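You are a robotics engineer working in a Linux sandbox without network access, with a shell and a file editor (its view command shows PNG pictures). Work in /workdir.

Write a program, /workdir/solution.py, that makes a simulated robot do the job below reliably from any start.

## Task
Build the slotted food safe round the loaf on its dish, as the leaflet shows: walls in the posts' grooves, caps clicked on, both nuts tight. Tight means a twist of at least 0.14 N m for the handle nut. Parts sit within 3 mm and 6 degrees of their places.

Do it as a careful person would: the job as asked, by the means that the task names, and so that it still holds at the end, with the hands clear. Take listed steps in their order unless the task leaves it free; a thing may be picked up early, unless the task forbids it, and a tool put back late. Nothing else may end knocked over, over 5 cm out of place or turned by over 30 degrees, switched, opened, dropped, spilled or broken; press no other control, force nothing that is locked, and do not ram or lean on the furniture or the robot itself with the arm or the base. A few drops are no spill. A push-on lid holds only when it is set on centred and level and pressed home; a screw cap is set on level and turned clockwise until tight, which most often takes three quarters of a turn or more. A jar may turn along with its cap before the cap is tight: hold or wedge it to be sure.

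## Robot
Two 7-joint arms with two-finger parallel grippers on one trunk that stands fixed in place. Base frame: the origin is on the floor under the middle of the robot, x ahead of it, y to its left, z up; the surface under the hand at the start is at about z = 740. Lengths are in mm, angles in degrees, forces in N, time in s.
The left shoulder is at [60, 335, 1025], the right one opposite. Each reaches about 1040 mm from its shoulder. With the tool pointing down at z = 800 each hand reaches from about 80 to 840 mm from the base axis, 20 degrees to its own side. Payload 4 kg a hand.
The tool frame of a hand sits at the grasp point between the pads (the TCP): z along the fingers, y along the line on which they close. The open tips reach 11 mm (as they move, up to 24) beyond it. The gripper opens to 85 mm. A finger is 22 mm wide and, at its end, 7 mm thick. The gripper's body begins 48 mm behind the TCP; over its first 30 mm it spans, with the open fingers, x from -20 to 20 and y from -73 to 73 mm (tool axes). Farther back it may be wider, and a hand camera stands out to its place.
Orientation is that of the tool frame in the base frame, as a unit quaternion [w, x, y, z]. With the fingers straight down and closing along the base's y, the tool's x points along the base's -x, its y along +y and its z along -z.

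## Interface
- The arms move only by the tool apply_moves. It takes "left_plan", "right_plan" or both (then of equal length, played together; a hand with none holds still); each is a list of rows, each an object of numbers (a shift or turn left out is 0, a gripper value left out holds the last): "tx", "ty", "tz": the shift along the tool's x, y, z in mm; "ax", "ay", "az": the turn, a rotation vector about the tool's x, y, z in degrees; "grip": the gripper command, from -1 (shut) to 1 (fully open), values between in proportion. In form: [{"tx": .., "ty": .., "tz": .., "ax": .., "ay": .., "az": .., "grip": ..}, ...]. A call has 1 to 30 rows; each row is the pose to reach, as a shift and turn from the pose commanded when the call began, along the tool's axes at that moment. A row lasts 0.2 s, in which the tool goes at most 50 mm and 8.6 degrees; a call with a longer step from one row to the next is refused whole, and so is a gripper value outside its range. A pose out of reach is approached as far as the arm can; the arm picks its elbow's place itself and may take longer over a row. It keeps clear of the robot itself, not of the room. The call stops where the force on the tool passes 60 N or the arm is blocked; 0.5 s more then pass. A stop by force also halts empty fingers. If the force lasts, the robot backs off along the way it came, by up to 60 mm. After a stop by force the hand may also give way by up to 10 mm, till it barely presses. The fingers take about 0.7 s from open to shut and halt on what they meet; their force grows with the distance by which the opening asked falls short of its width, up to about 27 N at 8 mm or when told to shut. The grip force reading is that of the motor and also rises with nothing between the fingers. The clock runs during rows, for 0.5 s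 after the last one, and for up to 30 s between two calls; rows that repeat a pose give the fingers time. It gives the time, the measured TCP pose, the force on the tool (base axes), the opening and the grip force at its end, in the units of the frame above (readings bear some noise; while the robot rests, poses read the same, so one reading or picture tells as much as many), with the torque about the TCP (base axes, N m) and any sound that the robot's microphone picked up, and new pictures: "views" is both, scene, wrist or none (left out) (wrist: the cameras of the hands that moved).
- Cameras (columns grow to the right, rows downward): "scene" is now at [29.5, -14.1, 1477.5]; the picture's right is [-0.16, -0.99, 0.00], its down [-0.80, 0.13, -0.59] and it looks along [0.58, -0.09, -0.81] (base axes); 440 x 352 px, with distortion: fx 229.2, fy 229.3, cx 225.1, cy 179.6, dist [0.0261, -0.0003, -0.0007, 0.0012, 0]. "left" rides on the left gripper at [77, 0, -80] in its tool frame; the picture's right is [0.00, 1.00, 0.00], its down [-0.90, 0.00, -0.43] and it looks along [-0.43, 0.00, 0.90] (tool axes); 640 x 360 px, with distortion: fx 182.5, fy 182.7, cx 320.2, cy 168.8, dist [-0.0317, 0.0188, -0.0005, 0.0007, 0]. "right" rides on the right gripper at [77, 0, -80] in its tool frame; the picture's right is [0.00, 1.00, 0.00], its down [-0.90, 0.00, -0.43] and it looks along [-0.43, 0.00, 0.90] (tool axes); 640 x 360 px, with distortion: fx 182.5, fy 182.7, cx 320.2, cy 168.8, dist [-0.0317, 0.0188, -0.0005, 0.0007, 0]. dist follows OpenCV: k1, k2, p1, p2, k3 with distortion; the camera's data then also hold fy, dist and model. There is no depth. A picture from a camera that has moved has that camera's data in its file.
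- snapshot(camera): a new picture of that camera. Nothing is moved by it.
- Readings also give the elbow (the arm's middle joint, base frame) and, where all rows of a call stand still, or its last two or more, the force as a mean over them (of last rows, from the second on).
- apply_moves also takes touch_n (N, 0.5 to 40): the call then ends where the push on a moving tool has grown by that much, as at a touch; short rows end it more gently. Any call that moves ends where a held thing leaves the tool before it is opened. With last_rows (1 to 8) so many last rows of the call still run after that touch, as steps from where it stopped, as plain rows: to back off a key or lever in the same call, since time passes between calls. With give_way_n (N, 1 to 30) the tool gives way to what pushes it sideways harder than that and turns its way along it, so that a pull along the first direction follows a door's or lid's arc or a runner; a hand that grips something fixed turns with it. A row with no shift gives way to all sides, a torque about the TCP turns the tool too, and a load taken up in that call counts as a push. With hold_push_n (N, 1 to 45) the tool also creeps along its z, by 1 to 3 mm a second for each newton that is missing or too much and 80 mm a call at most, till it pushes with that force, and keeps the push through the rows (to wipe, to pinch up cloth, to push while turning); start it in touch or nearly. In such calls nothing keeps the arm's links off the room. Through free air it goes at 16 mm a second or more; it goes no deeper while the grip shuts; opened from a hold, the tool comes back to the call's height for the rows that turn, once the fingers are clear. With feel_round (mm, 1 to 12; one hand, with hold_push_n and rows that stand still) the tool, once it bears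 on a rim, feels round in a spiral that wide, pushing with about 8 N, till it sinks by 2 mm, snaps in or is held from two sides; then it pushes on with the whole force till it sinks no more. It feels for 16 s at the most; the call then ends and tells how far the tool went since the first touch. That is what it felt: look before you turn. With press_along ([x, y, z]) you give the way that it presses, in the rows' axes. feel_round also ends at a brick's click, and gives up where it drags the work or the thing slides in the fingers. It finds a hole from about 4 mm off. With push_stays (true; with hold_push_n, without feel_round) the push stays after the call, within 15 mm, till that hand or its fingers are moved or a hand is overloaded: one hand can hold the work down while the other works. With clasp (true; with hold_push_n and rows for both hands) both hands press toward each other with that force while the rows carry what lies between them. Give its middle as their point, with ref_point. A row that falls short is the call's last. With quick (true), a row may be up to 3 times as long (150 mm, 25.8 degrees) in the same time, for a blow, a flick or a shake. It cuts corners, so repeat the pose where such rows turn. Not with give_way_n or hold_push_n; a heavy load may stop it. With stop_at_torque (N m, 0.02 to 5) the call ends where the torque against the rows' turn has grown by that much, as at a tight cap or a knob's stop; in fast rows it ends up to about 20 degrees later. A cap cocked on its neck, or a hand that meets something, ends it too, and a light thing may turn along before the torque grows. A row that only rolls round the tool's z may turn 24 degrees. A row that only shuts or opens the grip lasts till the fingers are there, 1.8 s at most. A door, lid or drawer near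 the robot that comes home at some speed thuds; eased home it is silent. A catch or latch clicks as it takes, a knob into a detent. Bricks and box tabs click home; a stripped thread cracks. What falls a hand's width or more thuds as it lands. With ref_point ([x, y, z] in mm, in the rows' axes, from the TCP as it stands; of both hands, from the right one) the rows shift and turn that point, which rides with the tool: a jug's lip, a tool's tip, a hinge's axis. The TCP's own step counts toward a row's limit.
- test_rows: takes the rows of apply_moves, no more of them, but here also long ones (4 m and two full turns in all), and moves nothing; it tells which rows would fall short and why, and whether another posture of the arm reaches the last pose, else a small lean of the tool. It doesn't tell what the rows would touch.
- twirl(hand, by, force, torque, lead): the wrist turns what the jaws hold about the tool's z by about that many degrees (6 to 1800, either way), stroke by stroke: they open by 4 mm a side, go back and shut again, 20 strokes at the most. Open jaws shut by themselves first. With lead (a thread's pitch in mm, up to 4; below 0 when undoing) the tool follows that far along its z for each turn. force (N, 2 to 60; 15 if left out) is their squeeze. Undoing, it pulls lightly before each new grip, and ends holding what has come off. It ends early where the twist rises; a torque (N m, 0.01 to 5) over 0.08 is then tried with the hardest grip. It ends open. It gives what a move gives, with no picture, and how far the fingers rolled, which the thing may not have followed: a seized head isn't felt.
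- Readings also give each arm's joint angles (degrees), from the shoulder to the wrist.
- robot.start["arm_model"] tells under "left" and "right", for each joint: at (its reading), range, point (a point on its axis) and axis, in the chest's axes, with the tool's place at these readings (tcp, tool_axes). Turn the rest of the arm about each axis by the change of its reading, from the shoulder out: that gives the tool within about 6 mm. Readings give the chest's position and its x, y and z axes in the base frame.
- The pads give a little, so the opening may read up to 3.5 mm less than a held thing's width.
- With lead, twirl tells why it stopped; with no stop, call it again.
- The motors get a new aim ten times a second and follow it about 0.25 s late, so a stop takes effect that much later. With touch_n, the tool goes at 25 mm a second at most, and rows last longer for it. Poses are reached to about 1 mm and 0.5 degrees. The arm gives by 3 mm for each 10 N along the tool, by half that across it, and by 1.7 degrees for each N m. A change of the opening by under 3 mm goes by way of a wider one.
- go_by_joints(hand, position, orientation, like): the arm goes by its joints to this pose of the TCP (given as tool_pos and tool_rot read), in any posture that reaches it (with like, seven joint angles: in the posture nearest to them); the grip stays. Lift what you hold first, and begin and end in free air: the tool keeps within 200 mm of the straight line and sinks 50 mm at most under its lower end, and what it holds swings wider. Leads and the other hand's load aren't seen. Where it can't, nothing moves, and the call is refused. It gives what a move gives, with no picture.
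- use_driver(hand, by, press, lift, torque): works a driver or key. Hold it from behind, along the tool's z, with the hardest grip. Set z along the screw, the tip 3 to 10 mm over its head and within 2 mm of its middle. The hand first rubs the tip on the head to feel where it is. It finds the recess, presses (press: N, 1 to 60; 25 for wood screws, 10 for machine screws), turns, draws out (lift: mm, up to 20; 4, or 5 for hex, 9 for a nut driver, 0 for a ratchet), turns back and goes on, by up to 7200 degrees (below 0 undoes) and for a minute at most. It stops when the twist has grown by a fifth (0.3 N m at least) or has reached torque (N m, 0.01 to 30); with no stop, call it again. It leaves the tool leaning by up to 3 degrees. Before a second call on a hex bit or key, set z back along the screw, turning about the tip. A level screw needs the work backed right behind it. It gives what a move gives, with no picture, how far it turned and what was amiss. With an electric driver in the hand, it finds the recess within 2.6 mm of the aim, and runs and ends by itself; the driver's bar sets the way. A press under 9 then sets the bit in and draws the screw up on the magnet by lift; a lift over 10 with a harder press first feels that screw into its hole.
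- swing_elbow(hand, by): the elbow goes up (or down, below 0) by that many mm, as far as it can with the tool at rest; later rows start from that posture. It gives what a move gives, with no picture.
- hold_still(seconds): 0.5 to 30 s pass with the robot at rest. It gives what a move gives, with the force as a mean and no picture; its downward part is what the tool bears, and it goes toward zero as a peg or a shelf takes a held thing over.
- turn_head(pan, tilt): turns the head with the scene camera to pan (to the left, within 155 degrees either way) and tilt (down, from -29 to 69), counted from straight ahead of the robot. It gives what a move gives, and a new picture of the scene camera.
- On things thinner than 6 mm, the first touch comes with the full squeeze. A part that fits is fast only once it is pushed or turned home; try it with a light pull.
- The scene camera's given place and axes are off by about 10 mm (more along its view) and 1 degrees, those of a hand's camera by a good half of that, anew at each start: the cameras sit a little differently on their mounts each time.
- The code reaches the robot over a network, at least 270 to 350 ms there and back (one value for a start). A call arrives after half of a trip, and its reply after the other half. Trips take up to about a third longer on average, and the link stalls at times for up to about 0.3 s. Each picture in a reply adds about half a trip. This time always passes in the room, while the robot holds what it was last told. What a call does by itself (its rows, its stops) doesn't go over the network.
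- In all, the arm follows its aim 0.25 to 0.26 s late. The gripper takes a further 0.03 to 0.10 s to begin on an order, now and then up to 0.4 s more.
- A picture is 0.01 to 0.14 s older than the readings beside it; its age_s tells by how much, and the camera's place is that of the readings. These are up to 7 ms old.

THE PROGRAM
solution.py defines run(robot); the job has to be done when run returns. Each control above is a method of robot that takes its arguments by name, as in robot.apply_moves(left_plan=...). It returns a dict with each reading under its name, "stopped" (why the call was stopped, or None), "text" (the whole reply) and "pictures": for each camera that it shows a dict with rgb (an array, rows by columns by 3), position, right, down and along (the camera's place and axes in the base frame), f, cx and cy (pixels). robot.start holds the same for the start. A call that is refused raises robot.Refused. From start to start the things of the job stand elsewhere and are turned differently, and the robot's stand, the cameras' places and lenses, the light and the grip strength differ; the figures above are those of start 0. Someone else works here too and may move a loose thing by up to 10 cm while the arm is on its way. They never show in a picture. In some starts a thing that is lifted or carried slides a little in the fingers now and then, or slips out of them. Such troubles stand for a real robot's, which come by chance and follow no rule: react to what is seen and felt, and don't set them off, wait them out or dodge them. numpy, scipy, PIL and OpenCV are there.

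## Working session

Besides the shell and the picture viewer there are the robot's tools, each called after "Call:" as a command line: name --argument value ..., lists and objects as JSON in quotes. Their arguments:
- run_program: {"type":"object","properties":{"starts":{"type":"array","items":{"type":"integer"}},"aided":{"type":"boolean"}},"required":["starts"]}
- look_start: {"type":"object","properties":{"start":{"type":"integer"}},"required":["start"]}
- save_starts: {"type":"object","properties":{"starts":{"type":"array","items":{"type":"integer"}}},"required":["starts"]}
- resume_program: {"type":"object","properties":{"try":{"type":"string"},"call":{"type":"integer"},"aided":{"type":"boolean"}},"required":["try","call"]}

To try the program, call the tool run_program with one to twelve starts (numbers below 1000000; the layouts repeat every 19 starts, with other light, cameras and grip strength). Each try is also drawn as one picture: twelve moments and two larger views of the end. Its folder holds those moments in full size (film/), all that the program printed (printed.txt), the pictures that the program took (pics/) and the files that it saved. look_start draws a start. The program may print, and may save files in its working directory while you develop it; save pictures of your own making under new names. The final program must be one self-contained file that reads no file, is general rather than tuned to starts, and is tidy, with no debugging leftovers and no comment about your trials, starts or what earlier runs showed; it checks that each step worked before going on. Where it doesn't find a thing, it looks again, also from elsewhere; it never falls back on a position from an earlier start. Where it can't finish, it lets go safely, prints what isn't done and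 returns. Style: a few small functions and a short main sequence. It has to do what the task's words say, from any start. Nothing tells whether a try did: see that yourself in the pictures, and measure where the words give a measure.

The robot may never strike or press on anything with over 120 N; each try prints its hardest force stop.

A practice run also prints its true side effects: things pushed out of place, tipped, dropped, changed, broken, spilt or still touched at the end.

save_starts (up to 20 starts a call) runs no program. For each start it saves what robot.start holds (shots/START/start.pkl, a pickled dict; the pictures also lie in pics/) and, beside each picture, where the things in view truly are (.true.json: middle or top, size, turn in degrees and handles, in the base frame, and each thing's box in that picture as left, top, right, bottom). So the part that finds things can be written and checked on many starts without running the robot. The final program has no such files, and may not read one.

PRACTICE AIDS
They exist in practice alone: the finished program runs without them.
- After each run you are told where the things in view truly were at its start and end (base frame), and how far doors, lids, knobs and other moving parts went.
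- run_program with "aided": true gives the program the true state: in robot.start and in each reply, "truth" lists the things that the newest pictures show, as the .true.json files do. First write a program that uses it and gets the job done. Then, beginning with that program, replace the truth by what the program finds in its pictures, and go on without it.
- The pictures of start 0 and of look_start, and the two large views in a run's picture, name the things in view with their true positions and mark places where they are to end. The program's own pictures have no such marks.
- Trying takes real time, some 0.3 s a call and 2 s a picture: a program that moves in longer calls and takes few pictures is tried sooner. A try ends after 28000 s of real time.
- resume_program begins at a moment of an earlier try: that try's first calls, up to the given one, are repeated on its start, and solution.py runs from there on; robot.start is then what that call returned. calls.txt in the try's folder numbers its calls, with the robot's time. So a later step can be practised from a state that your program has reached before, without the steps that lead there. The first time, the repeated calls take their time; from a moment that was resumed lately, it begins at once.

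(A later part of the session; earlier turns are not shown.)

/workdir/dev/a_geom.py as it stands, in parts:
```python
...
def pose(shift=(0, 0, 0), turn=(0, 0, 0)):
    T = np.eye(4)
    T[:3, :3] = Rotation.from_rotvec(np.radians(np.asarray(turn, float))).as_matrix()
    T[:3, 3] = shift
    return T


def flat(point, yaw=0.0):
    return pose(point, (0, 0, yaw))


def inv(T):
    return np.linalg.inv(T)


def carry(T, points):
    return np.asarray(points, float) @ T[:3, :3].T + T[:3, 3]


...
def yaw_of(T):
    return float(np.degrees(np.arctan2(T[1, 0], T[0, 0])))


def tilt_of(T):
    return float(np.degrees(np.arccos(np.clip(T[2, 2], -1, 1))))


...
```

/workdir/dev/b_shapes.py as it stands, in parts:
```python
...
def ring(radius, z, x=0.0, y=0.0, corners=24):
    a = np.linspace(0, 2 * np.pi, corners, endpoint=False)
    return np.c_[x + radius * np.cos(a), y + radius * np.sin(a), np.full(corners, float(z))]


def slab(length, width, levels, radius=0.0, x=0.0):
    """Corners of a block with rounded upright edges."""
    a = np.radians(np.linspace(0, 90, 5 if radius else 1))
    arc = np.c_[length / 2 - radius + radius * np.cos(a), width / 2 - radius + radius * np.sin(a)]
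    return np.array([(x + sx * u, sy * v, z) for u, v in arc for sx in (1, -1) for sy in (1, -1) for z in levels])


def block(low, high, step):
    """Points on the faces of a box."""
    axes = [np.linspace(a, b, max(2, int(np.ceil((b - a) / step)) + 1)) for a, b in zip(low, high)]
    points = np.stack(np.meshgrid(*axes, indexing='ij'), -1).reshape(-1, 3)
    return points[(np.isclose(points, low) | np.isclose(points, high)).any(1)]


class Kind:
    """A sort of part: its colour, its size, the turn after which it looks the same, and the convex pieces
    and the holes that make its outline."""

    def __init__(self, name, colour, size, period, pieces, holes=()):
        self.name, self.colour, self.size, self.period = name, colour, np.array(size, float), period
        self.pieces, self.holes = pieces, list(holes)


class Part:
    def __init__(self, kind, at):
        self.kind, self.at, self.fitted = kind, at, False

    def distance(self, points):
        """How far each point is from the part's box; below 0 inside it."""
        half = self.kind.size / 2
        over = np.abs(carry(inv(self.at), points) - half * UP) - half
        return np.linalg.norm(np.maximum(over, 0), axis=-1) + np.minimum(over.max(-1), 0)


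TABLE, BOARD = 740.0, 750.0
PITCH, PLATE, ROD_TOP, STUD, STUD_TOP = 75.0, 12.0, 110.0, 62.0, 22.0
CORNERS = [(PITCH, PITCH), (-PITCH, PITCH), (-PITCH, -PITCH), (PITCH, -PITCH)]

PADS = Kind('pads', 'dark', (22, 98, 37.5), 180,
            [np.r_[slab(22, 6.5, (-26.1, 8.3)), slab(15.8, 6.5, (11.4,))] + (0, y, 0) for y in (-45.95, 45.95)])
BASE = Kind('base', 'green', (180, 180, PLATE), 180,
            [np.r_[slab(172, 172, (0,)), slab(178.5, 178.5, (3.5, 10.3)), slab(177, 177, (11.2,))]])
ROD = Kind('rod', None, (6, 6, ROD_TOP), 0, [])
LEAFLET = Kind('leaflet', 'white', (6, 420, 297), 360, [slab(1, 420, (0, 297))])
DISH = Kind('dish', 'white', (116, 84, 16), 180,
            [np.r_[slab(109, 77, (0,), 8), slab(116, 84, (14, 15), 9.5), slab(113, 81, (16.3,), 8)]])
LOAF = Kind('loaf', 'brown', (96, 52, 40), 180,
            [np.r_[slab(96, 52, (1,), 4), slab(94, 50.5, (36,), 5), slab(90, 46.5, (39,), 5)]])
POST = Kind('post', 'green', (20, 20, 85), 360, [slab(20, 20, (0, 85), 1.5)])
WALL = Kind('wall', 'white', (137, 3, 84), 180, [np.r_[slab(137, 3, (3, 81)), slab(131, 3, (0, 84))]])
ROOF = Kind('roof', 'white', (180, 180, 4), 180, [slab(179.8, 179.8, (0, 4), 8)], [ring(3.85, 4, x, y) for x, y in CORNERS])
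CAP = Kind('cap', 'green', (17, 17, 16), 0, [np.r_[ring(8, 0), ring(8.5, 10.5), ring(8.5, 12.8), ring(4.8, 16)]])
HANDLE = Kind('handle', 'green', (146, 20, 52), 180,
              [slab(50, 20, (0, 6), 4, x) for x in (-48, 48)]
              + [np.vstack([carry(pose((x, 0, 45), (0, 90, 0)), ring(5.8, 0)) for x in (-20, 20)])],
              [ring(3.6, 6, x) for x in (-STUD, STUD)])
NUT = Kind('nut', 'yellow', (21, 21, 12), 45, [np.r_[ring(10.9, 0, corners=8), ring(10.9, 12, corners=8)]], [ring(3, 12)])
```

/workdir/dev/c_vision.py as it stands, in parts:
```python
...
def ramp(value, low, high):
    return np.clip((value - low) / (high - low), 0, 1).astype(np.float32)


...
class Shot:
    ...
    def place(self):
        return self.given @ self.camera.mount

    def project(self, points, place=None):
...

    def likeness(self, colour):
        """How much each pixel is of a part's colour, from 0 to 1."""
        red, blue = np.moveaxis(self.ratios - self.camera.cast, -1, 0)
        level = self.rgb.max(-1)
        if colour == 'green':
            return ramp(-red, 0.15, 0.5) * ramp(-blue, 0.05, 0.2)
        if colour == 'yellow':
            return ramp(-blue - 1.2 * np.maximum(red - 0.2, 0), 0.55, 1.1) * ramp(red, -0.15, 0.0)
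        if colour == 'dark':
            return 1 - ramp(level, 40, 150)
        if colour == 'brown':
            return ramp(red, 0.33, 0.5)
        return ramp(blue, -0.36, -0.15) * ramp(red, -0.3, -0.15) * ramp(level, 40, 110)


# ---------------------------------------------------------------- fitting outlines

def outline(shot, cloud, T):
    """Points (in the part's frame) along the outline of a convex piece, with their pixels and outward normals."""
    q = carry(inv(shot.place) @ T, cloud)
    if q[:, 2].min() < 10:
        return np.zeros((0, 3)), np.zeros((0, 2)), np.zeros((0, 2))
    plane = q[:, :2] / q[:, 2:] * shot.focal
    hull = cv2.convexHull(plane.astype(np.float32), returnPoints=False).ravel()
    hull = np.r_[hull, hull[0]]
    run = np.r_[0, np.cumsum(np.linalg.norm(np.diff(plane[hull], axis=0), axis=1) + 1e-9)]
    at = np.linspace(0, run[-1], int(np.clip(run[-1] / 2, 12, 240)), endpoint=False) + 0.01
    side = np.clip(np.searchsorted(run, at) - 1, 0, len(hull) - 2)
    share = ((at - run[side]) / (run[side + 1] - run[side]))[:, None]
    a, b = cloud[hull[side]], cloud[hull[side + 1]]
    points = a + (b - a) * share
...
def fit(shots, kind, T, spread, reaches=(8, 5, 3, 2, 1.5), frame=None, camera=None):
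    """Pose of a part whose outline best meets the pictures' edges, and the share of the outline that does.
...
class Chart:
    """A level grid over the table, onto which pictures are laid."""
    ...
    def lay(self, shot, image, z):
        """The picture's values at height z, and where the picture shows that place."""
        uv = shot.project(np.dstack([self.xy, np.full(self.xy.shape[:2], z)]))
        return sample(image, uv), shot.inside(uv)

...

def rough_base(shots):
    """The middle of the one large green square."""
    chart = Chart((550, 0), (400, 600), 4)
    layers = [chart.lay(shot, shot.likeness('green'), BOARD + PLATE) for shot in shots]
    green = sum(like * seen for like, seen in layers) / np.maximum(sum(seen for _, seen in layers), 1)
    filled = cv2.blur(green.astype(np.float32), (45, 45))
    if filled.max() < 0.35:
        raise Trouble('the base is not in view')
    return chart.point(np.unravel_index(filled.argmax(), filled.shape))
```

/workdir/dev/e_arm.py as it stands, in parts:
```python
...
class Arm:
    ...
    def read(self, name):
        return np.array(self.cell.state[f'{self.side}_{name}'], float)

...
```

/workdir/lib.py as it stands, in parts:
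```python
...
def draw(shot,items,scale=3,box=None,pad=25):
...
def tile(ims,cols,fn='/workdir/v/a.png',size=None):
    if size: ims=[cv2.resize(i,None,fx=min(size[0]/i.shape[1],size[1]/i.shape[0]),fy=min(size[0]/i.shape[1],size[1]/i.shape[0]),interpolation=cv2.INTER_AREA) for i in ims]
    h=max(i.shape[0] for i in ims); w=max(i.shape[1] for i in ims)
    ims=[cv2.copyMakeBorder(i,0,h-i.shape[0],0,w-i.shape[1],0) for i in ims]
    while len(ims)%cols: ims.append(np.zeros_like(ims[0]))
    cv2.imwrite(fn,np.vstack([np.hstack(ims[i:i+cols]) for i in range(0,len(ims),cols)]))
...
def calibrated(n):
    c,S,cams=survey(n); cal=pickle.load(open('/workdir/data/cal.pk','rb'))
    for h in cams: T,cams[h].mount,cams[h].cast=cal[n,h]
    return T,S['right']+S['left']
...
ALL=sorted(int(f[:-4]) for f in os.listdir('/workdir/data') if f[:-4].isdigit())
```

View /workdir/v/a.png

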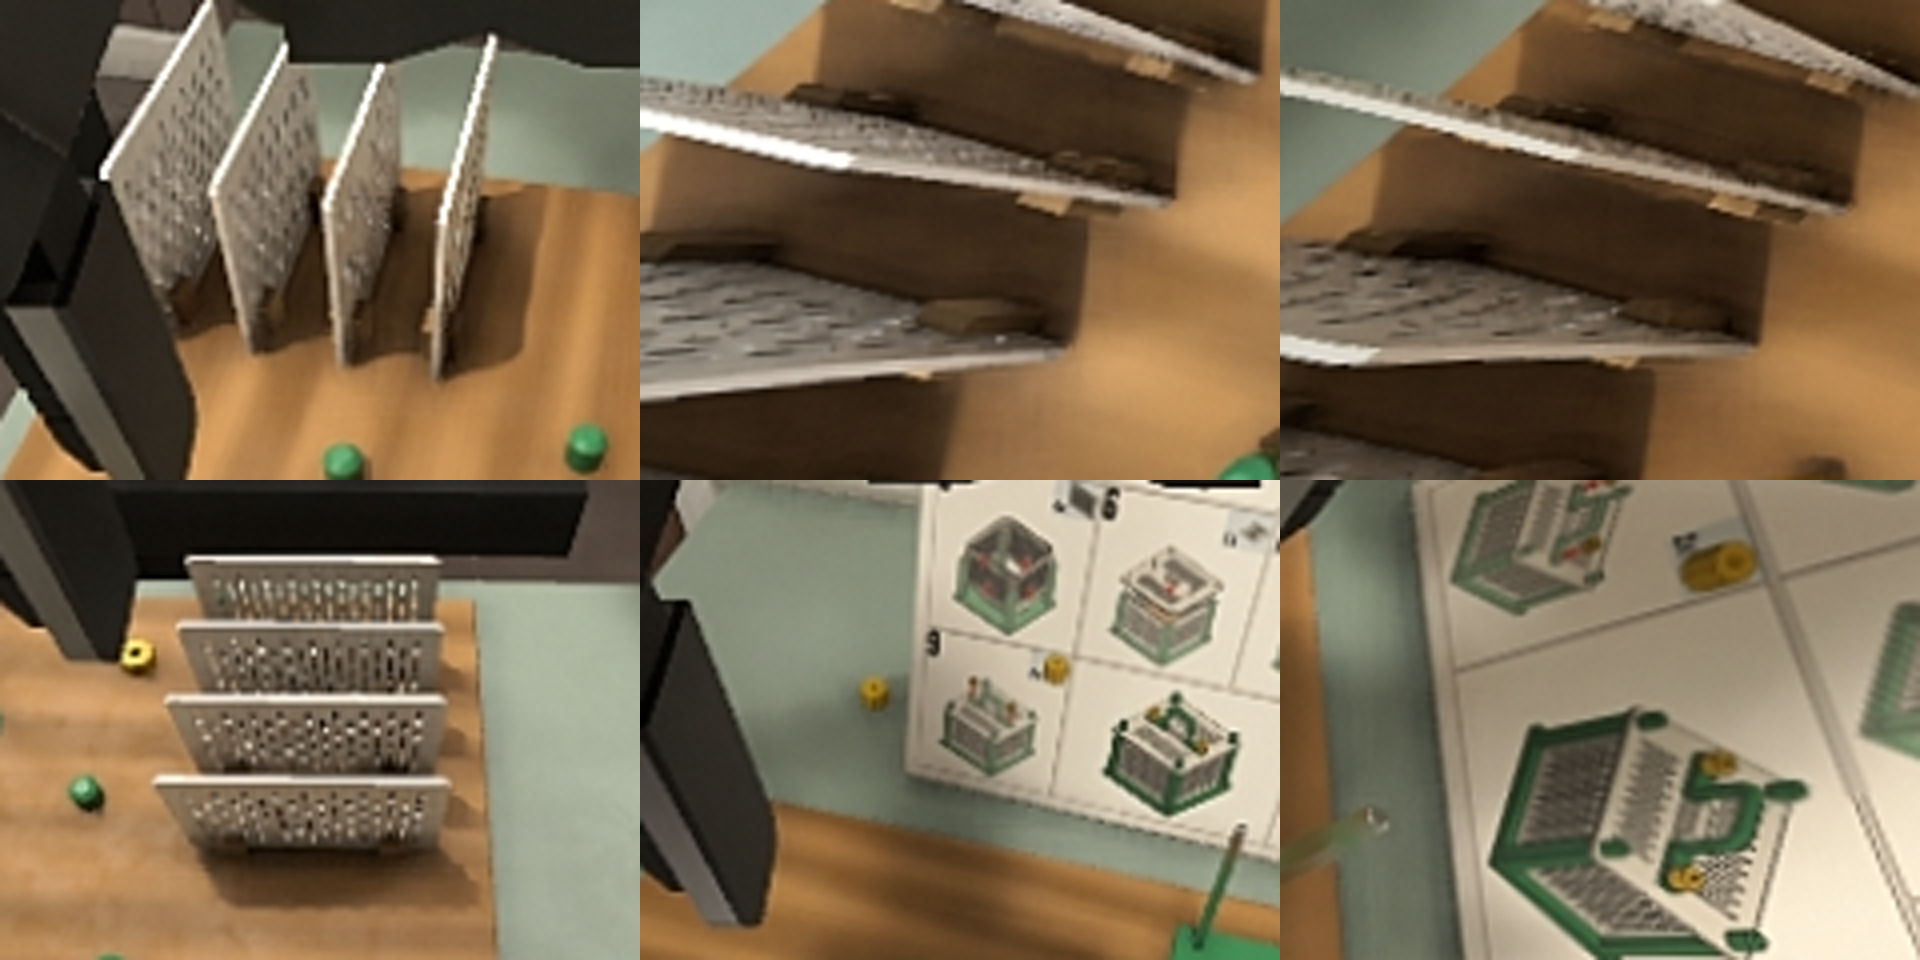

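```bash
cd /workdir && python3 - <<'E'
s=open('dev/c_vision.py').read()
a=s.index("    def likeness(self, colour):"); b=s.index("# ---------------------------------------------------------------- fitting outlines")
s=s[:a]+'''    def likeness(self, colour):
        """How much each pixel is of a colour, from 0 to 1."""
        red, blue = np.moveaxis(self.ratios - self.camera.cast, -1, 0)
        level = self.rgb.max(-1)
        if colour == 'green':
            return ramp(-red, 0.2, 0.48) * ramp(-blue, 0.05, 0.2)
        if colour == 'yellow':
            return ramp(-blue - 1.2 * np.maximum(red - 0.2, 0), 0.55, 1.1) * ramp(red, -0.15, 0.0)
        if colour == 'dark':
            return 1 - ramp(level, 40, 150)
        if colour == 'brown':
            return ramp(red, 0.36, 0.52)
        pale = ramp(blue, -0.36, -0.15) * ramp(red, -0.35, -0.2) * ramp(level, 40, 110)
        if colour == 'rim':
            return pale * ramp(cv2.morphologyEx(np.log(self.rgb.min(-1) + 20), cv2.MORPH_TOPHAT, np.ones((7, 7))), 0.05, 0.4)
        return pale * (0.3 + 0.7 * np.maximum(ramp(red + blue, -0.135, -0.075), ramp(level, 225, 245)))

    def cover(self, parts):
        """The pixels that these parts hide."""
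        mask = np.zeros(self.rgb.shape[:2], np.uint8)
        for part in parts:
            for cloud in part.kind.body:
                points = carry(part.at, cloud)
                points = points[carry(inv(self.place), points)[:, 2] > 30]
                if len(points) > 2:
                    cv2.fillConvexPoly(mask, cv2.convexHull(self.project(points).round().astype(np.int32)), 1)
        return cv2.dilate(mask, np.ones((5, 5)))


'''+s[b:]
a=s.index("def rough_base")
s=s[:a].rstrip()+'''

    def agreed(self, shots, colour, z, known=()):
        """The share of the pictures that show the colour there, of those in which nothing known hides the place."""
        votes = 0
        for shot in shots:
            like = shot.likeness(colour)
            free = 1 - shot.cover(known)
            both, seen = self.lay(shot, np.dstack([like, np.maximum(like, ramp(shot.rgb.max(-1), 50, 80))]) * free[..., None], z)
            votes = votes + both * seen[..., None]
        return votes[..., 0] / (votes[..., 1] + 0.5)

    def stencil(self, patch, yaw):
        """Weights that give the mean inside a patch less the mean round it."""
        _, _, length, width, rim = patch
        axis = np.arange(-(count := int((np.hypot(length, width) / 2 + 2 * rim) / self.step) + 2), count + 1) * self.step
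        local = np.abs(np.dstack(np.meshgrid(axis, axis, indexing='ij')) @ flat((0, 0, 0), yaw)[:2, :2])
        out = (local - (length / 2, width / 2)).max(-1)
        inner, outer = ramp(-out, -1, 1), ramp(out, 1, 3) * (out < rim + 3)
        return inner / inner.sum() - outer / outer.sum()

    def search(self, shots, kind, known):
        """The places that look most like the part, best first, as (score, pose)."""
        layers = [self.agreed(shots, colour, BOARD + z, known) for colour, z, *_ in kind.patches]
        yaws = np.arange(0, 180, min(30, 400 / kind.size[0] if kind.size[0] < 400 else 1.5))
        best, turn = np.zeros(self.xy.shape[:2], np.float32), np.zeros(self.xy.shape[:2])
        for yaw in yaws:
            score = np.min([cv2.filter2D(layer, -1, self.stencil(patch, yaw), borderType=cv2.BORDER_CONSTANT)
                            for layer, patch in zip(layers, kind.patches)], 0)
            turn[score > best], best = yaw, np.maximum(best, score)
        while best.max() > 0.12:
            index = np.unravel_index(best.argmax(), best.shape)
            T = flat((*self.xy[index], BOARD), turn[index])
            yield float(best[index]), T
            local = np.abs((self.xy - T[:2, 3]) @ T[:2, :2])
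            best[(local < kind.size[:2] * 0.9 + 6).all(-1)] = 0
'''+"\n"
open('dev/c_vision.py','w').write(s)

s=open('dev/b_shapes.py').read()
a=s.index("class Kind:"); b=s.index("class Part:")
s=s[:a]+'''class Kind:
    """A sort of part: its colour, its size, the turn after which it looks the same, the convex pieces and the holes
    that make its outline, and the level patches by which it is found (colour, height, length, width, free rim)."""

    def __init__(self, name, colour, size, period, pieces, holes=(), patches=(), body=None):
        self.name, self.colour, self.size, self.period = name, colour, np.array(size, float), period
        self.pieces, self.holes, self.patches, self.body = pieces, list(holes), patches, body or pieces


'''+s[b:]
a=s.index("PADS = ")
s=s[:a]+'''PADS = Kind('pads', 'dark', (22, 98, 37.5), 180,
            [np.r_[slab(22, 6.5, (-26.1, 8.3)), slab(15.8, 6.5, (11.4,))] + (0, y, 0) for y in (-45.95, 45.95)])
BASE = Kind('base', 'green', (180, 180, PLATE), 90,
            [np.r_[slab(172, 172, (0,)), slab(178.5, 178.5, (3.5, 10.3)), slab(177, 177, (11.2,))]],
            patches=[('green', PLATE, 180, 180, 15)])
ROD = Kind('rod', None, (6, 6, ROD_TOP), 0, [])
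RACK = Kind('rack', None, (120, 20, 25), 180, [])
LEAFLET = Kind('leaflet', 'white', (420, 6, 297), 360, [block((-210, -1, 0), (210, 1, 297), 30)])
DISH = Kind('dish', 'white', (116, 84, 16), 180,
            [np.r_[slab(109, 77, (0,), 8), slab(116, 84, (14, 15), 9.5), slab(113, 81, (16.3,), 8)]],
            patches=[('white', 12, 116, 84, 12)])
LOAF = Kind('loaf', 'brown', (96, 52, 40), 180,
            [np.r_[slab(96, 52, (1,), 4), slab(94, 50.5, (36,), 5), slab(90, 46.5, (39,), 5)]],
            patches=[('brown', 30, 96, 52, 20)])
POST = Kind('post', 'green', (20, 20, 85), 360, [slab(20, 20, (0, 85), 1.5)],
            patches=[('green', 40, 18, 18, 15), ('green', 78, 18, 18, 15)])
WALL = Kind('wall', 'white', (137, 3, 84), 180, [np.r_[slab(137, 3, (3, 81)), slab(131, 3, (0, 84))]],
            patches=[('rim', 83, 134, 4, 6)])
ROOF = Kind('roof', 'white', (180, 180, 4), 180, [slab(179.8, 179.8, (0, 4), 8)],
            [ring(3.85, 4, x, y) for x, y in CORNERS], [('white', 3, 180, 180, 12)])
CAP = Kind('cap', 'green', (17, 17, 16), 0, [np.r_[ring(8, 0), ring(8.5, 10.5), ring(8.5, 12.8), ring(4.8, 16)]],
           patches=[('green', 3, 12, 12, 20)])
HANDLE = Kind('handle', 'green', (146, 20, 52), 180,
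              [slab(50, 20, (0, 6), 4, x) for x in (-48, 48)]
              + [np.vstack([carry(pose((x, 0, 45), (0, 90, 0)), ring(5.8, 0)) for x in (-20, 20)])],
              [ring(3.6, 6, x) for x in (-STUD, STUD)], [('green', 0, 140, 16, 14), ('green', 40, 60, 9, 10)],
              [slab(146, 20, (0, 6)), slab(74, 12, (0, 51))])
NUT = Kind('nut', 'yellow', (21, 21, 12), 45, [np.r_[ring(10.9, 0, corners=8), ring(10.9, 12, corners=8)]],
           [ring(3, 12)], [('yellow', 1, 16, 16, 20)])
'''
open('dev/b_shapes.py','w').write(s)
E
cat > dev/t9.py <<'E'
exec(open('/workdir/dev/t8.py').read().split("if __name__")[0])
import time,sys
for n in map(int,sys.argv[1:]) if sys.argv[1:] else ALL:
    T,shots=calibrated(n); t=time.time()
    ch=Chart(T[:2,3]+(-20,0),(320,600),2)
    known=[Part(BASE,T)]
    line=f'{n:2d} '
    for kind,count in ((WALL,4),(POST,4),(ROOF,1),(DISH,1),(LOAF,1),(HANDLE,1),(CAP,4),(NUT,2)):
        c=list(itertools.islice(ch.search(shots,kind,known),count+1))
        line+=f' {kind.name}:'+' '.join('%.2f'%s for s,_ in c[:count])+'|'+''.join('%.2f'%s for s,_ in c[count:])
        known+=[Part(kind,P) for _,P in c[:count]]
    print(line,round(time.time()-t,1))
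    pickle.dump([(p.kind.name,p.at) for p in known],open(f'data/det{n}.pk','wb'))
E
python3 dev/t9.py
```

```text
 0  wall:0.65 0.57 0.53 0.53|0.17 post:0.58 0.56 0.53 0.48|0.23 roof:0.89|0.45 dish:0.65|0.37 loaf:0.40| handle:0.49|0.16 cap:0.80 0.77 0.73 0.70|0.40 nut:0.79 0.41| 8.6
 1  wall:0.60 0.54 0.51 0.47|0.28 post:0.55 0.53 0.52 0.47|0.24 roof:0.87|0.37 dish:0.63|0.40 loaf:0.36| handle:0.49|0.12 cap:0.76 0.74 0.70 0.69|0.27 nut:0.71 0.69| 8.6
 2  wall:0.61 0.52 0.48 0.46|0.28 post:0.59 0.53 0.53 0.47| roof:0.77|0.44 dish:0.79|0.42 loaf:0.45| handle:0.48| cap:0.79 0.78 0.72 0.72|0.23 nut:0.75 0.38|0.15 7.7
 3  wall:0.65 0.60 0.56 0.53|0.32 post:0.62 0.57 0.57 0.51| roof:0.87|0.45 dish:0.61|0.38 loaf:0.44| handle:0.53| cap:0.71 0.65 0.61 0.59|0.20 nut:0.76 0.38|0.23 7.2
 4  wall:0.61 0.56 0.54 0.52|0.30 post:0.62 0.61 0.57 0.57|0.16 roof:0.88|0.40 dish:0.66|0.39 loaf:0.34|0.19 handle:0.53|0.15 cap:0.79 0.78 0.76 0.70|0.36 nut:0.72 0.66| 7.6
 5  wall:0.64 0.58 0.55 0.54|0.26 post:0.59 0.54 0.51 0.51| roof:0.87|0.44 dish:0.76|0.40 loaf:0.46| handle:0.53| cap:0.77 0.73 0.72 0.72|0.21 nut:0.70 0.58| 7.0
 6  wall:0.66 0.54 0.54 0.49|0.32 post:0.56 0.52 0.52 0.47| roof:0.87|0.47 dish:0.74|0.44 loaf:0.50| handle:0.48| cap:0.75 0.75 0.65 0.61|0.32 nut:0.71 0.63| 6.8
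 7  wall:0.63 0.58 0.55 0.52|0.28 post:0.60 0.59 0.57 0.51| roof:0.88|0.42 dish:0.67|0.41 loaf:0.38| handle:0.51| cap:0.72 0.68 0.65 0.44|0.27 nut:0.70 0.59| 6.9
 8  wall:0.68 0.54 0.52 0.51|0.29 post:0.66 0.63 0.61 0.61| roof:0.87|0.48 dish:0.67|0.38 loaf:0.55| handle:0.55|0.13 cap:0.79 0.77 0.76 0.74|0.30 nut:0.67 0.60|0.18 7.1
 9  wall:0.58 0.55 0.50 0.50|0.31 post:0.58 0.54 0.53 0.53|0.17 roof:0.84|0.42 dish:0.68|0.41 loaf:0.47|0.12 handle:0.47|0.12 cap:0.76 0.68 0.67 0.62|0.25 nut:0.50 0.42| 7.2
10  wall:0.62 0.53 0.52 0.45|0.31 post:0.56 0.54 0.53 0.51| roof:0.86|0.46 dish:0.64|0.42 loaf:0.39| handle:0.48| cap:0.79 0.75 0.68 0.62|0.28 nut:0.77 0.71| 7.1
11  wall:0.64 0.52 0.51 0.50|0.28 post:0.59 0.55 0.55 0.50| roof:0.83|0.45 dish:0.62|0.41 loaf:0.43| handle:0.55| cap:0.77 0.76 0.74 0.72|0.31 nut:0.71 0.56|0.13 6.9
12  wall:0.66 0.51 0.50 0.49|0.28 post:0.57 0.57 0.54 0.53|0.21 roof:0.87|0.44 dish:0.60|0.41 loaf:0.44| handle:0.51|0.17 cap:0.77 0.76 0.76 0.66|0.27 nut:0.63 0.38| 6.9
14  wall:0.64 0.55 0.48 0.46|0.30 post:0.59 0.55 0.54 0.52| roof:0.88|0.43 dish:0.77|0.42 loaf:0.40| handle:0.52| cap:0.73 0.72 0.70 0.60|0.27 nut:0.76 0.60| 6.9
15  wall:0.63 0.52 0.50 0.49|0.26 post:0.59 0.53 0.52 0.50|0.19 roof:0.82|0.41 dish:0.63|0.50 loaf:0.34| handle:0.40| cap:0.78 0.77 0.74 0.64|0.23 nut:0.63 0.36| 6.7
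16  wall:0.67 0.57 0.51 0.49|0.29 post:0.52 0.51 0.47 0.47|0.13 roof:0.78|0.47 dish:0.72|0.41 loaf:0.36| handle:0.43| cap:0.74 0.67 0.60 0.52|0.23 nut:0.71 0.51| 6.2
17  wall:0.66 0.57 0.54 0.53|0.29 post:0.57 0.56 0.56 0.53|0.13 roof:0.88|0.39 dish:0.66|0.39 loaf:0.40| handle:0.37| cap:0.76 0.73 0.72 0.67|0.25 nut:0.87 0.71| 6.4
18  wall:0.60 0.54 0.51 0.47|0.28 post:0.60 0.52 0.51 0.50| roof:0.88|0.41 dish:0.73|0.42 loaf:0.36| handle:0.52| cap:0.80 0.79 0.72 0.71|0.24 nut:0.82 0.67| 7.6
32  wall:0.68 0.50 0.50 0.49|0.32 post:0.59 0.54 0.53 0.53| roof:0.87|0.45 dish:0.72|0.37 loaf:0.41| handle:0.47| cap:0.75 0.75 0.74 0.73|0.24 nut:0.68 0.49|0.16 7.4
42  wall:0.61 0.58 0.55 0.54|0.26 post:0.55 0.53 0.51 0.50|0.21 roof:0.85|0.39 dish:0.63|0.47 loaf:0.33|0.18 handle:0.52|0.15 cap:0.75 0.74 0.70 0.63|0.38 nut:0.68 0.61| 7.8
```

```bash
cd /workdir && python3 - <<'E'
s=open('dev/b_shapes.py').read()
s=s.replace("[block((-210, -1, 0), (210, 1, 297), 30)])","[block((-210, -1, 0), (210, 1, 297), 30)],\n               patches=[('white', -5, 420, 60, 15)])")
open('dev/b_shapes.py','w').write(s)
E
cat > dev/t10.py <<'E'
exec(open('/workdir/dev/t8.py').read().split("if __name__")[0])
import time,sys
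ims=[]
for n in map(int,sys.argv[1:]) if sys.argv[1:] else ALL:
    T,shots=calibrated(n); t=time.time()
    ch=Chart(T[:2,3]+(-20,0),(320,600),2)
    c=list(itertools.islice(ch.search(shots,LEAFLET,[Part(BASE,T)]),2))
    P=c[0][1]
    if P[:2,1]@P[:2,3]<0: P=P@flat((0,0,0),180)
    P=P@pose((0,-30,-8),(-30,0,0))
    Q,sh=fit(shots,LEAFLET,P,(30,20,3,3,0,4),(20,12,8,5,3,2))
    print(n,[round(a,2) for a,_ in c],P[:3,3]-T[:3,3],round(yaw_of(P),1),Q[:3,3]-T[:3,3],round(yaw_of(Q),1),round(tilt_of(Q),1),round(sh,2),round(time.time()-t,1))
    if n in (0,15,16): ims+=[draw(shots[k],[(LEAFLET,Q)],1) for k in (0,1,6,7)]
tile(ims,3)
E
python3 dev/t10.py
```

```text
0 [0.39, 0.37] [240.   2.  -8.] -90.0 [233.01 -29.09 -54.29] -80.9 35.0 0.25 2.0
1 [0.37, 0.36] [240. -44.  -8.] -90.0 [222.43  -4.   -35.3 ] -98.4 25.7 0.3 2.0
2 [0.43, 0.41] [-340. -390.   -8.] -90.0 [-297.91 -377.4   -32.94] -89.9 19.8 0.15 1.9
3 [0.4, 0.32] [240. 198.  -8.] -90.0 [260.91 193.86 -24.12] -91.4 26.1 0.11 1.9
4 [0.4, 0.33] [ 240. -108.   -8.] -90.0 [224.66 -98.31 -55.05] -85.5 27.3 0.12 2.0
5 [0.43, 0.35] [240. -10.  -8.] -90.0 [245.2  -12.72 -17.09] -87.2 40.2 0.09 1.9
6 [0.4, 0.4] [-340. -390.   -8.] -90.0 [-317.32 -394.47  -16.21] -90.0 24.1 0.05 1.9
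7 [0.42, 0.35] [240.  34.  -8.] -90.0 [209.75  -1.38 -36.75] -85.3 37.7 0.14 1.9
8 [0.42, 0.32] [ 240. -184.   -8.] -90.0 [ 240.83 -165.95  -22.7 ] -88.8 29.9 0.13 1.9
9 [0.42, 0.37] [240. 126.  -8.] -90.0 [210.59 105.32 -41.33] -94.4 32.6 0.32 2.0
10 [0.43, 0.39] [-336.  390.   -8.] -90.0 [-340.34  370.05   -2.42] -89.9 32.6 0.02 1.9
11 [0.41, 0.39] [-336.  390.   -8.] -90.0 [-333.23  380.26   -0.44] -89.8 30.9 0.02 1.9
12 [0.43, 0.36] [240.  34.  -8.] -90.0 [239.62  49.16 -19.86] -91.4 24.1 0.11 1.9
14 [0.44, 0.41] [-338. -390.   -8.] -90.0 [-333.69 -386.87    2.59] -89.2 27.4 0.06 1.9
15 [0.48, 0.4] [-338. -392.   -8.] -90.0 [-346.82 -388.95   -0.11] -90.1 29.3 0.12 1.9
16 [0.42, 0.42] [ 240. -168.   -8.] -90.0 [ 258.19 -168.5   -24.8 ] -87.8 1.9 0.09 1.9
17 [0.39, 0.37] [240.  58.  -8.] -90.0 [188.97  32.38 -15.3 ] -94.2 38.0 0.2 1.9
18 [0.42, 0.4] [240. 100.  -8.] -90.0 [228.48  88.82 -55.26] -91.2 29.5 0.12 1.9
32 [0.41, 0.38] [-337.99 -391.21   -8.  ] -91.5 [-334.96 -382.57   -1.83] -90.5 28.5 0.03 1.9
42 [0.4, 0.37] [ 242. -110.   -8.] -90.0 [217.9  -79.1  -56.31] -90.0 26.3 0.15 1.9
```

View /workdir/v/a.png

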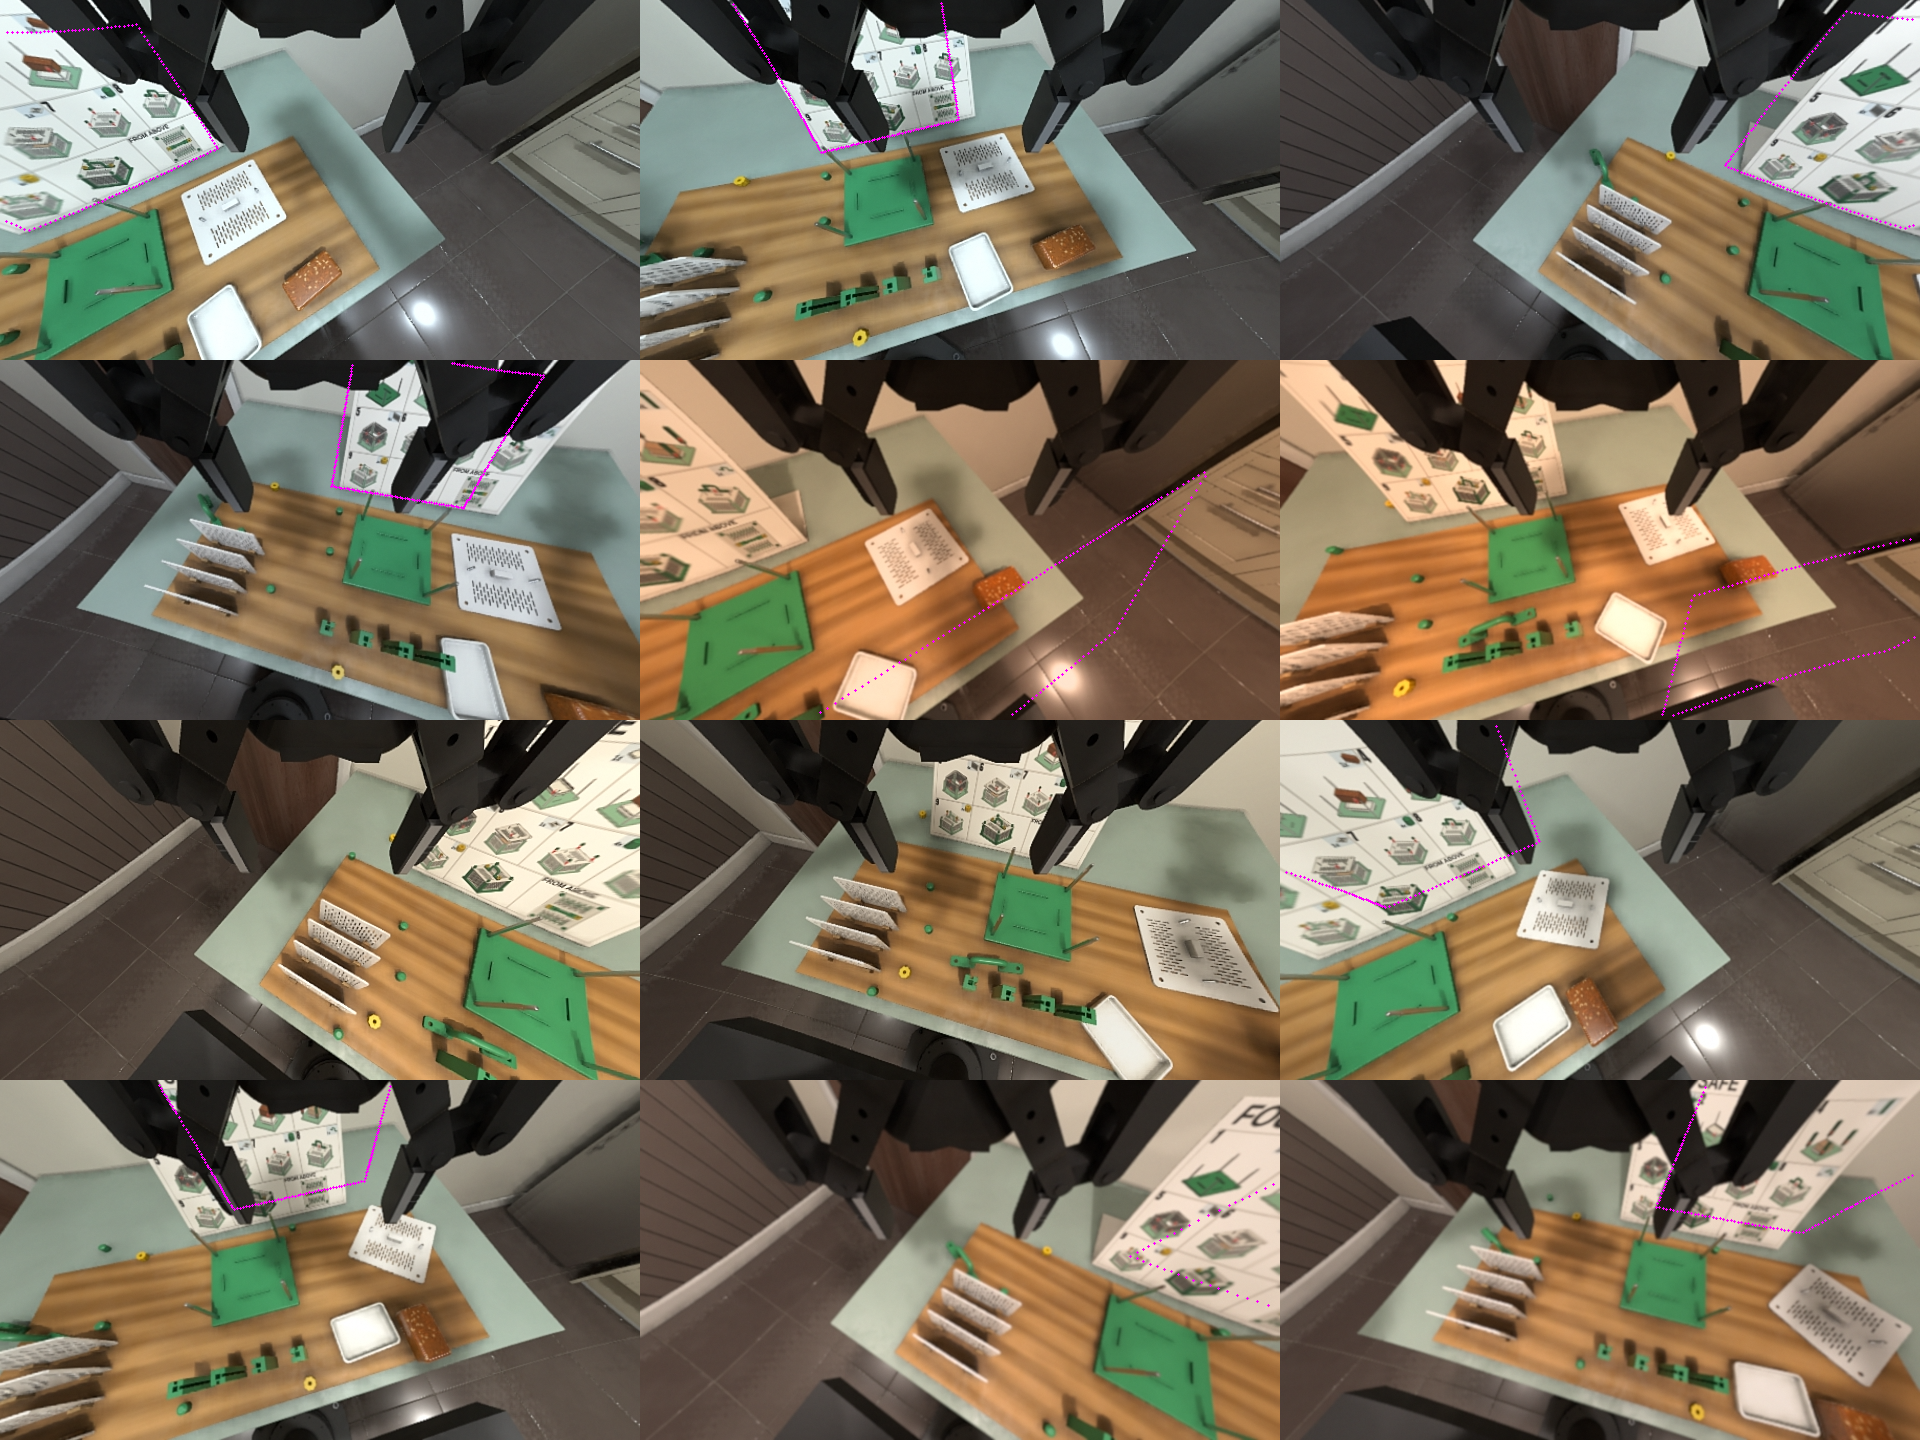

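```bash
cd /workdir && python3 - <<'E'
s=open('dev/c_vision.py').read()
a=s.index("    def stencil(self")
s=s[:a]+'''    def stencil(self, patch, yaw, open_back):
        """Weights that give the mean inside a patch less the mean round it."""
        _, _, length, width, rim = patch
        count = int((np.hypot(length, width) / 2 + 2 * rim) / self.step) + 2
        axis = np.arange(-count, count + 1) * self.step
        local = np.dstack(np.meshgrid(axis, axis, indexing='ij')) @ flat((0, 0, 0), yaw)[:2, :2]
        out = (np.abs(local) - (length / 2, width / 2)).max(-1)
        inner = ramp(-out, -1, 1)
        outer = ramp(out, 1, 3) * (out < rim + 3) * (local[..., 1] < (width / 2 if open_back else np.inf))
        return inner / inner.sum() - outer / outer.sum()

    def search(self, shots, kind, known):
        """The places that look most like the part, best first, as (score, pose)."""
        layers = [self.agreed(shots, colour, BOARD + z, known) for colour, z, *_ in kind.patches]
        best, turn = np.zeros(self.xy.shape[:2], np.float32), np.zeros(self.xy.shape[:2])
        for yaw in np.arange(-120, -60, 2) if kind is LEAFLET else np.arange(0, 180, min(30, 400 / kind.size[0])):
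            score = np.min([cv2.filter2D(layer, -1, self.stencil(patch, yaw, kind is LEAFLET))
                            for layer, patch in zip(layers, kind.patches)], 0)
            turn[score > best], best = yaw, np.maximum(best, score)
        while best.max() > 0.12:
            index = np.unravel_index(best.argmax(), best.shape)
            T = flat((*self.xy[index], BOARD), turn[index])
            yield float(best[index]), T
            local = np.abs((self.xy - T[:2, 3]) @ T[:2, :2])
            best[(local < kind.size[:2] * 0.9 + 6).all(-1)] = 0

'''
open('dev/c_vision.py','w').write(s)
E
sed -i "s/patches=\[('white', -5, 420, 60, 15)\]/patches=[('white', -5, 420, 24, 20)]/" dev/b_shapes.py
sed -i "s/pose((0,-30,-8)/pose((0,-12,-8)/; s/(30,20,3,3,0,4),(20,12,8,5,3,2)/(15,10,0,1,0,2),(8,5,3,2)/; s/T\[:2,3\]+(-20,0),(320,600)/T[:2,3]+(200,0),(130,550)/" dev/t10.py; python3 dev/t10.py
```

```text
0 [0.52, 0.32] [182.03 -56.84  -8.  ] -86.0 [181.14 -55.92  -7.53] -87.3 28.4 0.54 0.8
1 [0.56, 0.32] [190.03   8.84  -8.  ] -94.0 [191.23   9.78  -8.65] -94.2 26.7 0.47 0.8
2 [0.53, 0.37] [164.  24.  -8.] -90.0 [167.43  21.25  -9.98] -89.1 26.8 0.53 0.8
3 [0.56, 0.39] [164.12  90.33  -8.  ] -82.0 [164.64  87.36  -8.06] -82.8 29.3 0.37 0.8
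4 [0.55, 0.37] [188.12 -22.33  -8.  ] -98.0 [190.95 -24.89  -9.82] -96.9 26.9 0.57 0.8
5 [0.52, 0.37] [168.03  44.84  -8.  ] -94.0 [171.07  45.05  -9.74] -94.2 26.8 0.54 0.8
6 [0.56, 0.4] [192.26 -22.49  -8.  ] -78.0 [195.67 -20.59 -10.15] -77.6 26.8 0.5 0.8
7 [0.56, 0.39] [176.12   1.67  -8.  ] -98.0 [177.7   -1.44  -9.15] -97.8 27.9 0.6 0.8
8 [0.55, 0.45] [148. -84.  -8.] -90.0 [152.36 -80.29 -10.52] -90.8 27.0 0.46 0.8
9 [0.55, 0.35] [176.01  56.42  -8.  ] -92.0 [178.09  55.16  -9.23] -91.7 26.8 0.52 0.8
10 [0.55, 0.38] [162.03 -16.84  -8.  ] -86.0 [165.01 -15.49  -9.77] -87.5 27.2 0.5 0.8
11 [0.53, 0.37] [168.03 -24.84  -8.  ] -86.0 [171.87 -25.01 -10.21] -86.9 27.5 0.55 0.7
12 [0.55, 0.4] [164.01  80.42  -8.  ] -92.0 [167.26  80.1   -9.88] -92.9 27.4 0.52 0.8
14 [0.55, 0.34] [172.01 -29.58  -8.  ] -92.0 [175.37 -31.1   -9.97] -91.2 27.3 0.57 0.8
15 [0.55, 0.36] [174.01  94.42  -8.  ] -92.0 [173.56  91.17  -7.81] -91.8 28.5 0.5 0.9
16 [0.55, 0.4] [162.01 -72.42  -8.  ] -88.0 [163.98 -70.32  -9.18] -88.6 27.7 0.58 0.8
17 [0.56, 0.33] [182.03  14.84  -8.  ] -94.0 [185.51  11.67 -10.13] -92.8 27.0 0.5 0.8
18 [0.56, 0.32] [184.03  27.16  -8.  ] -86.0 [188.39  27.88 -10.54] -86.2 25.9 0.54 0.8
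32 [0.53, 0.4] [156.01 -93.58  -8.  ] -92.0 [158.25 -89.85  -9.22] -92.5 26.8 0.54 0.8
42 [0.55, 0.34] [186.07 -26.75  -8.  ] -96.0 [190.25 -24.77 -10.28] -97.4 27.3 0.47 0.8
```

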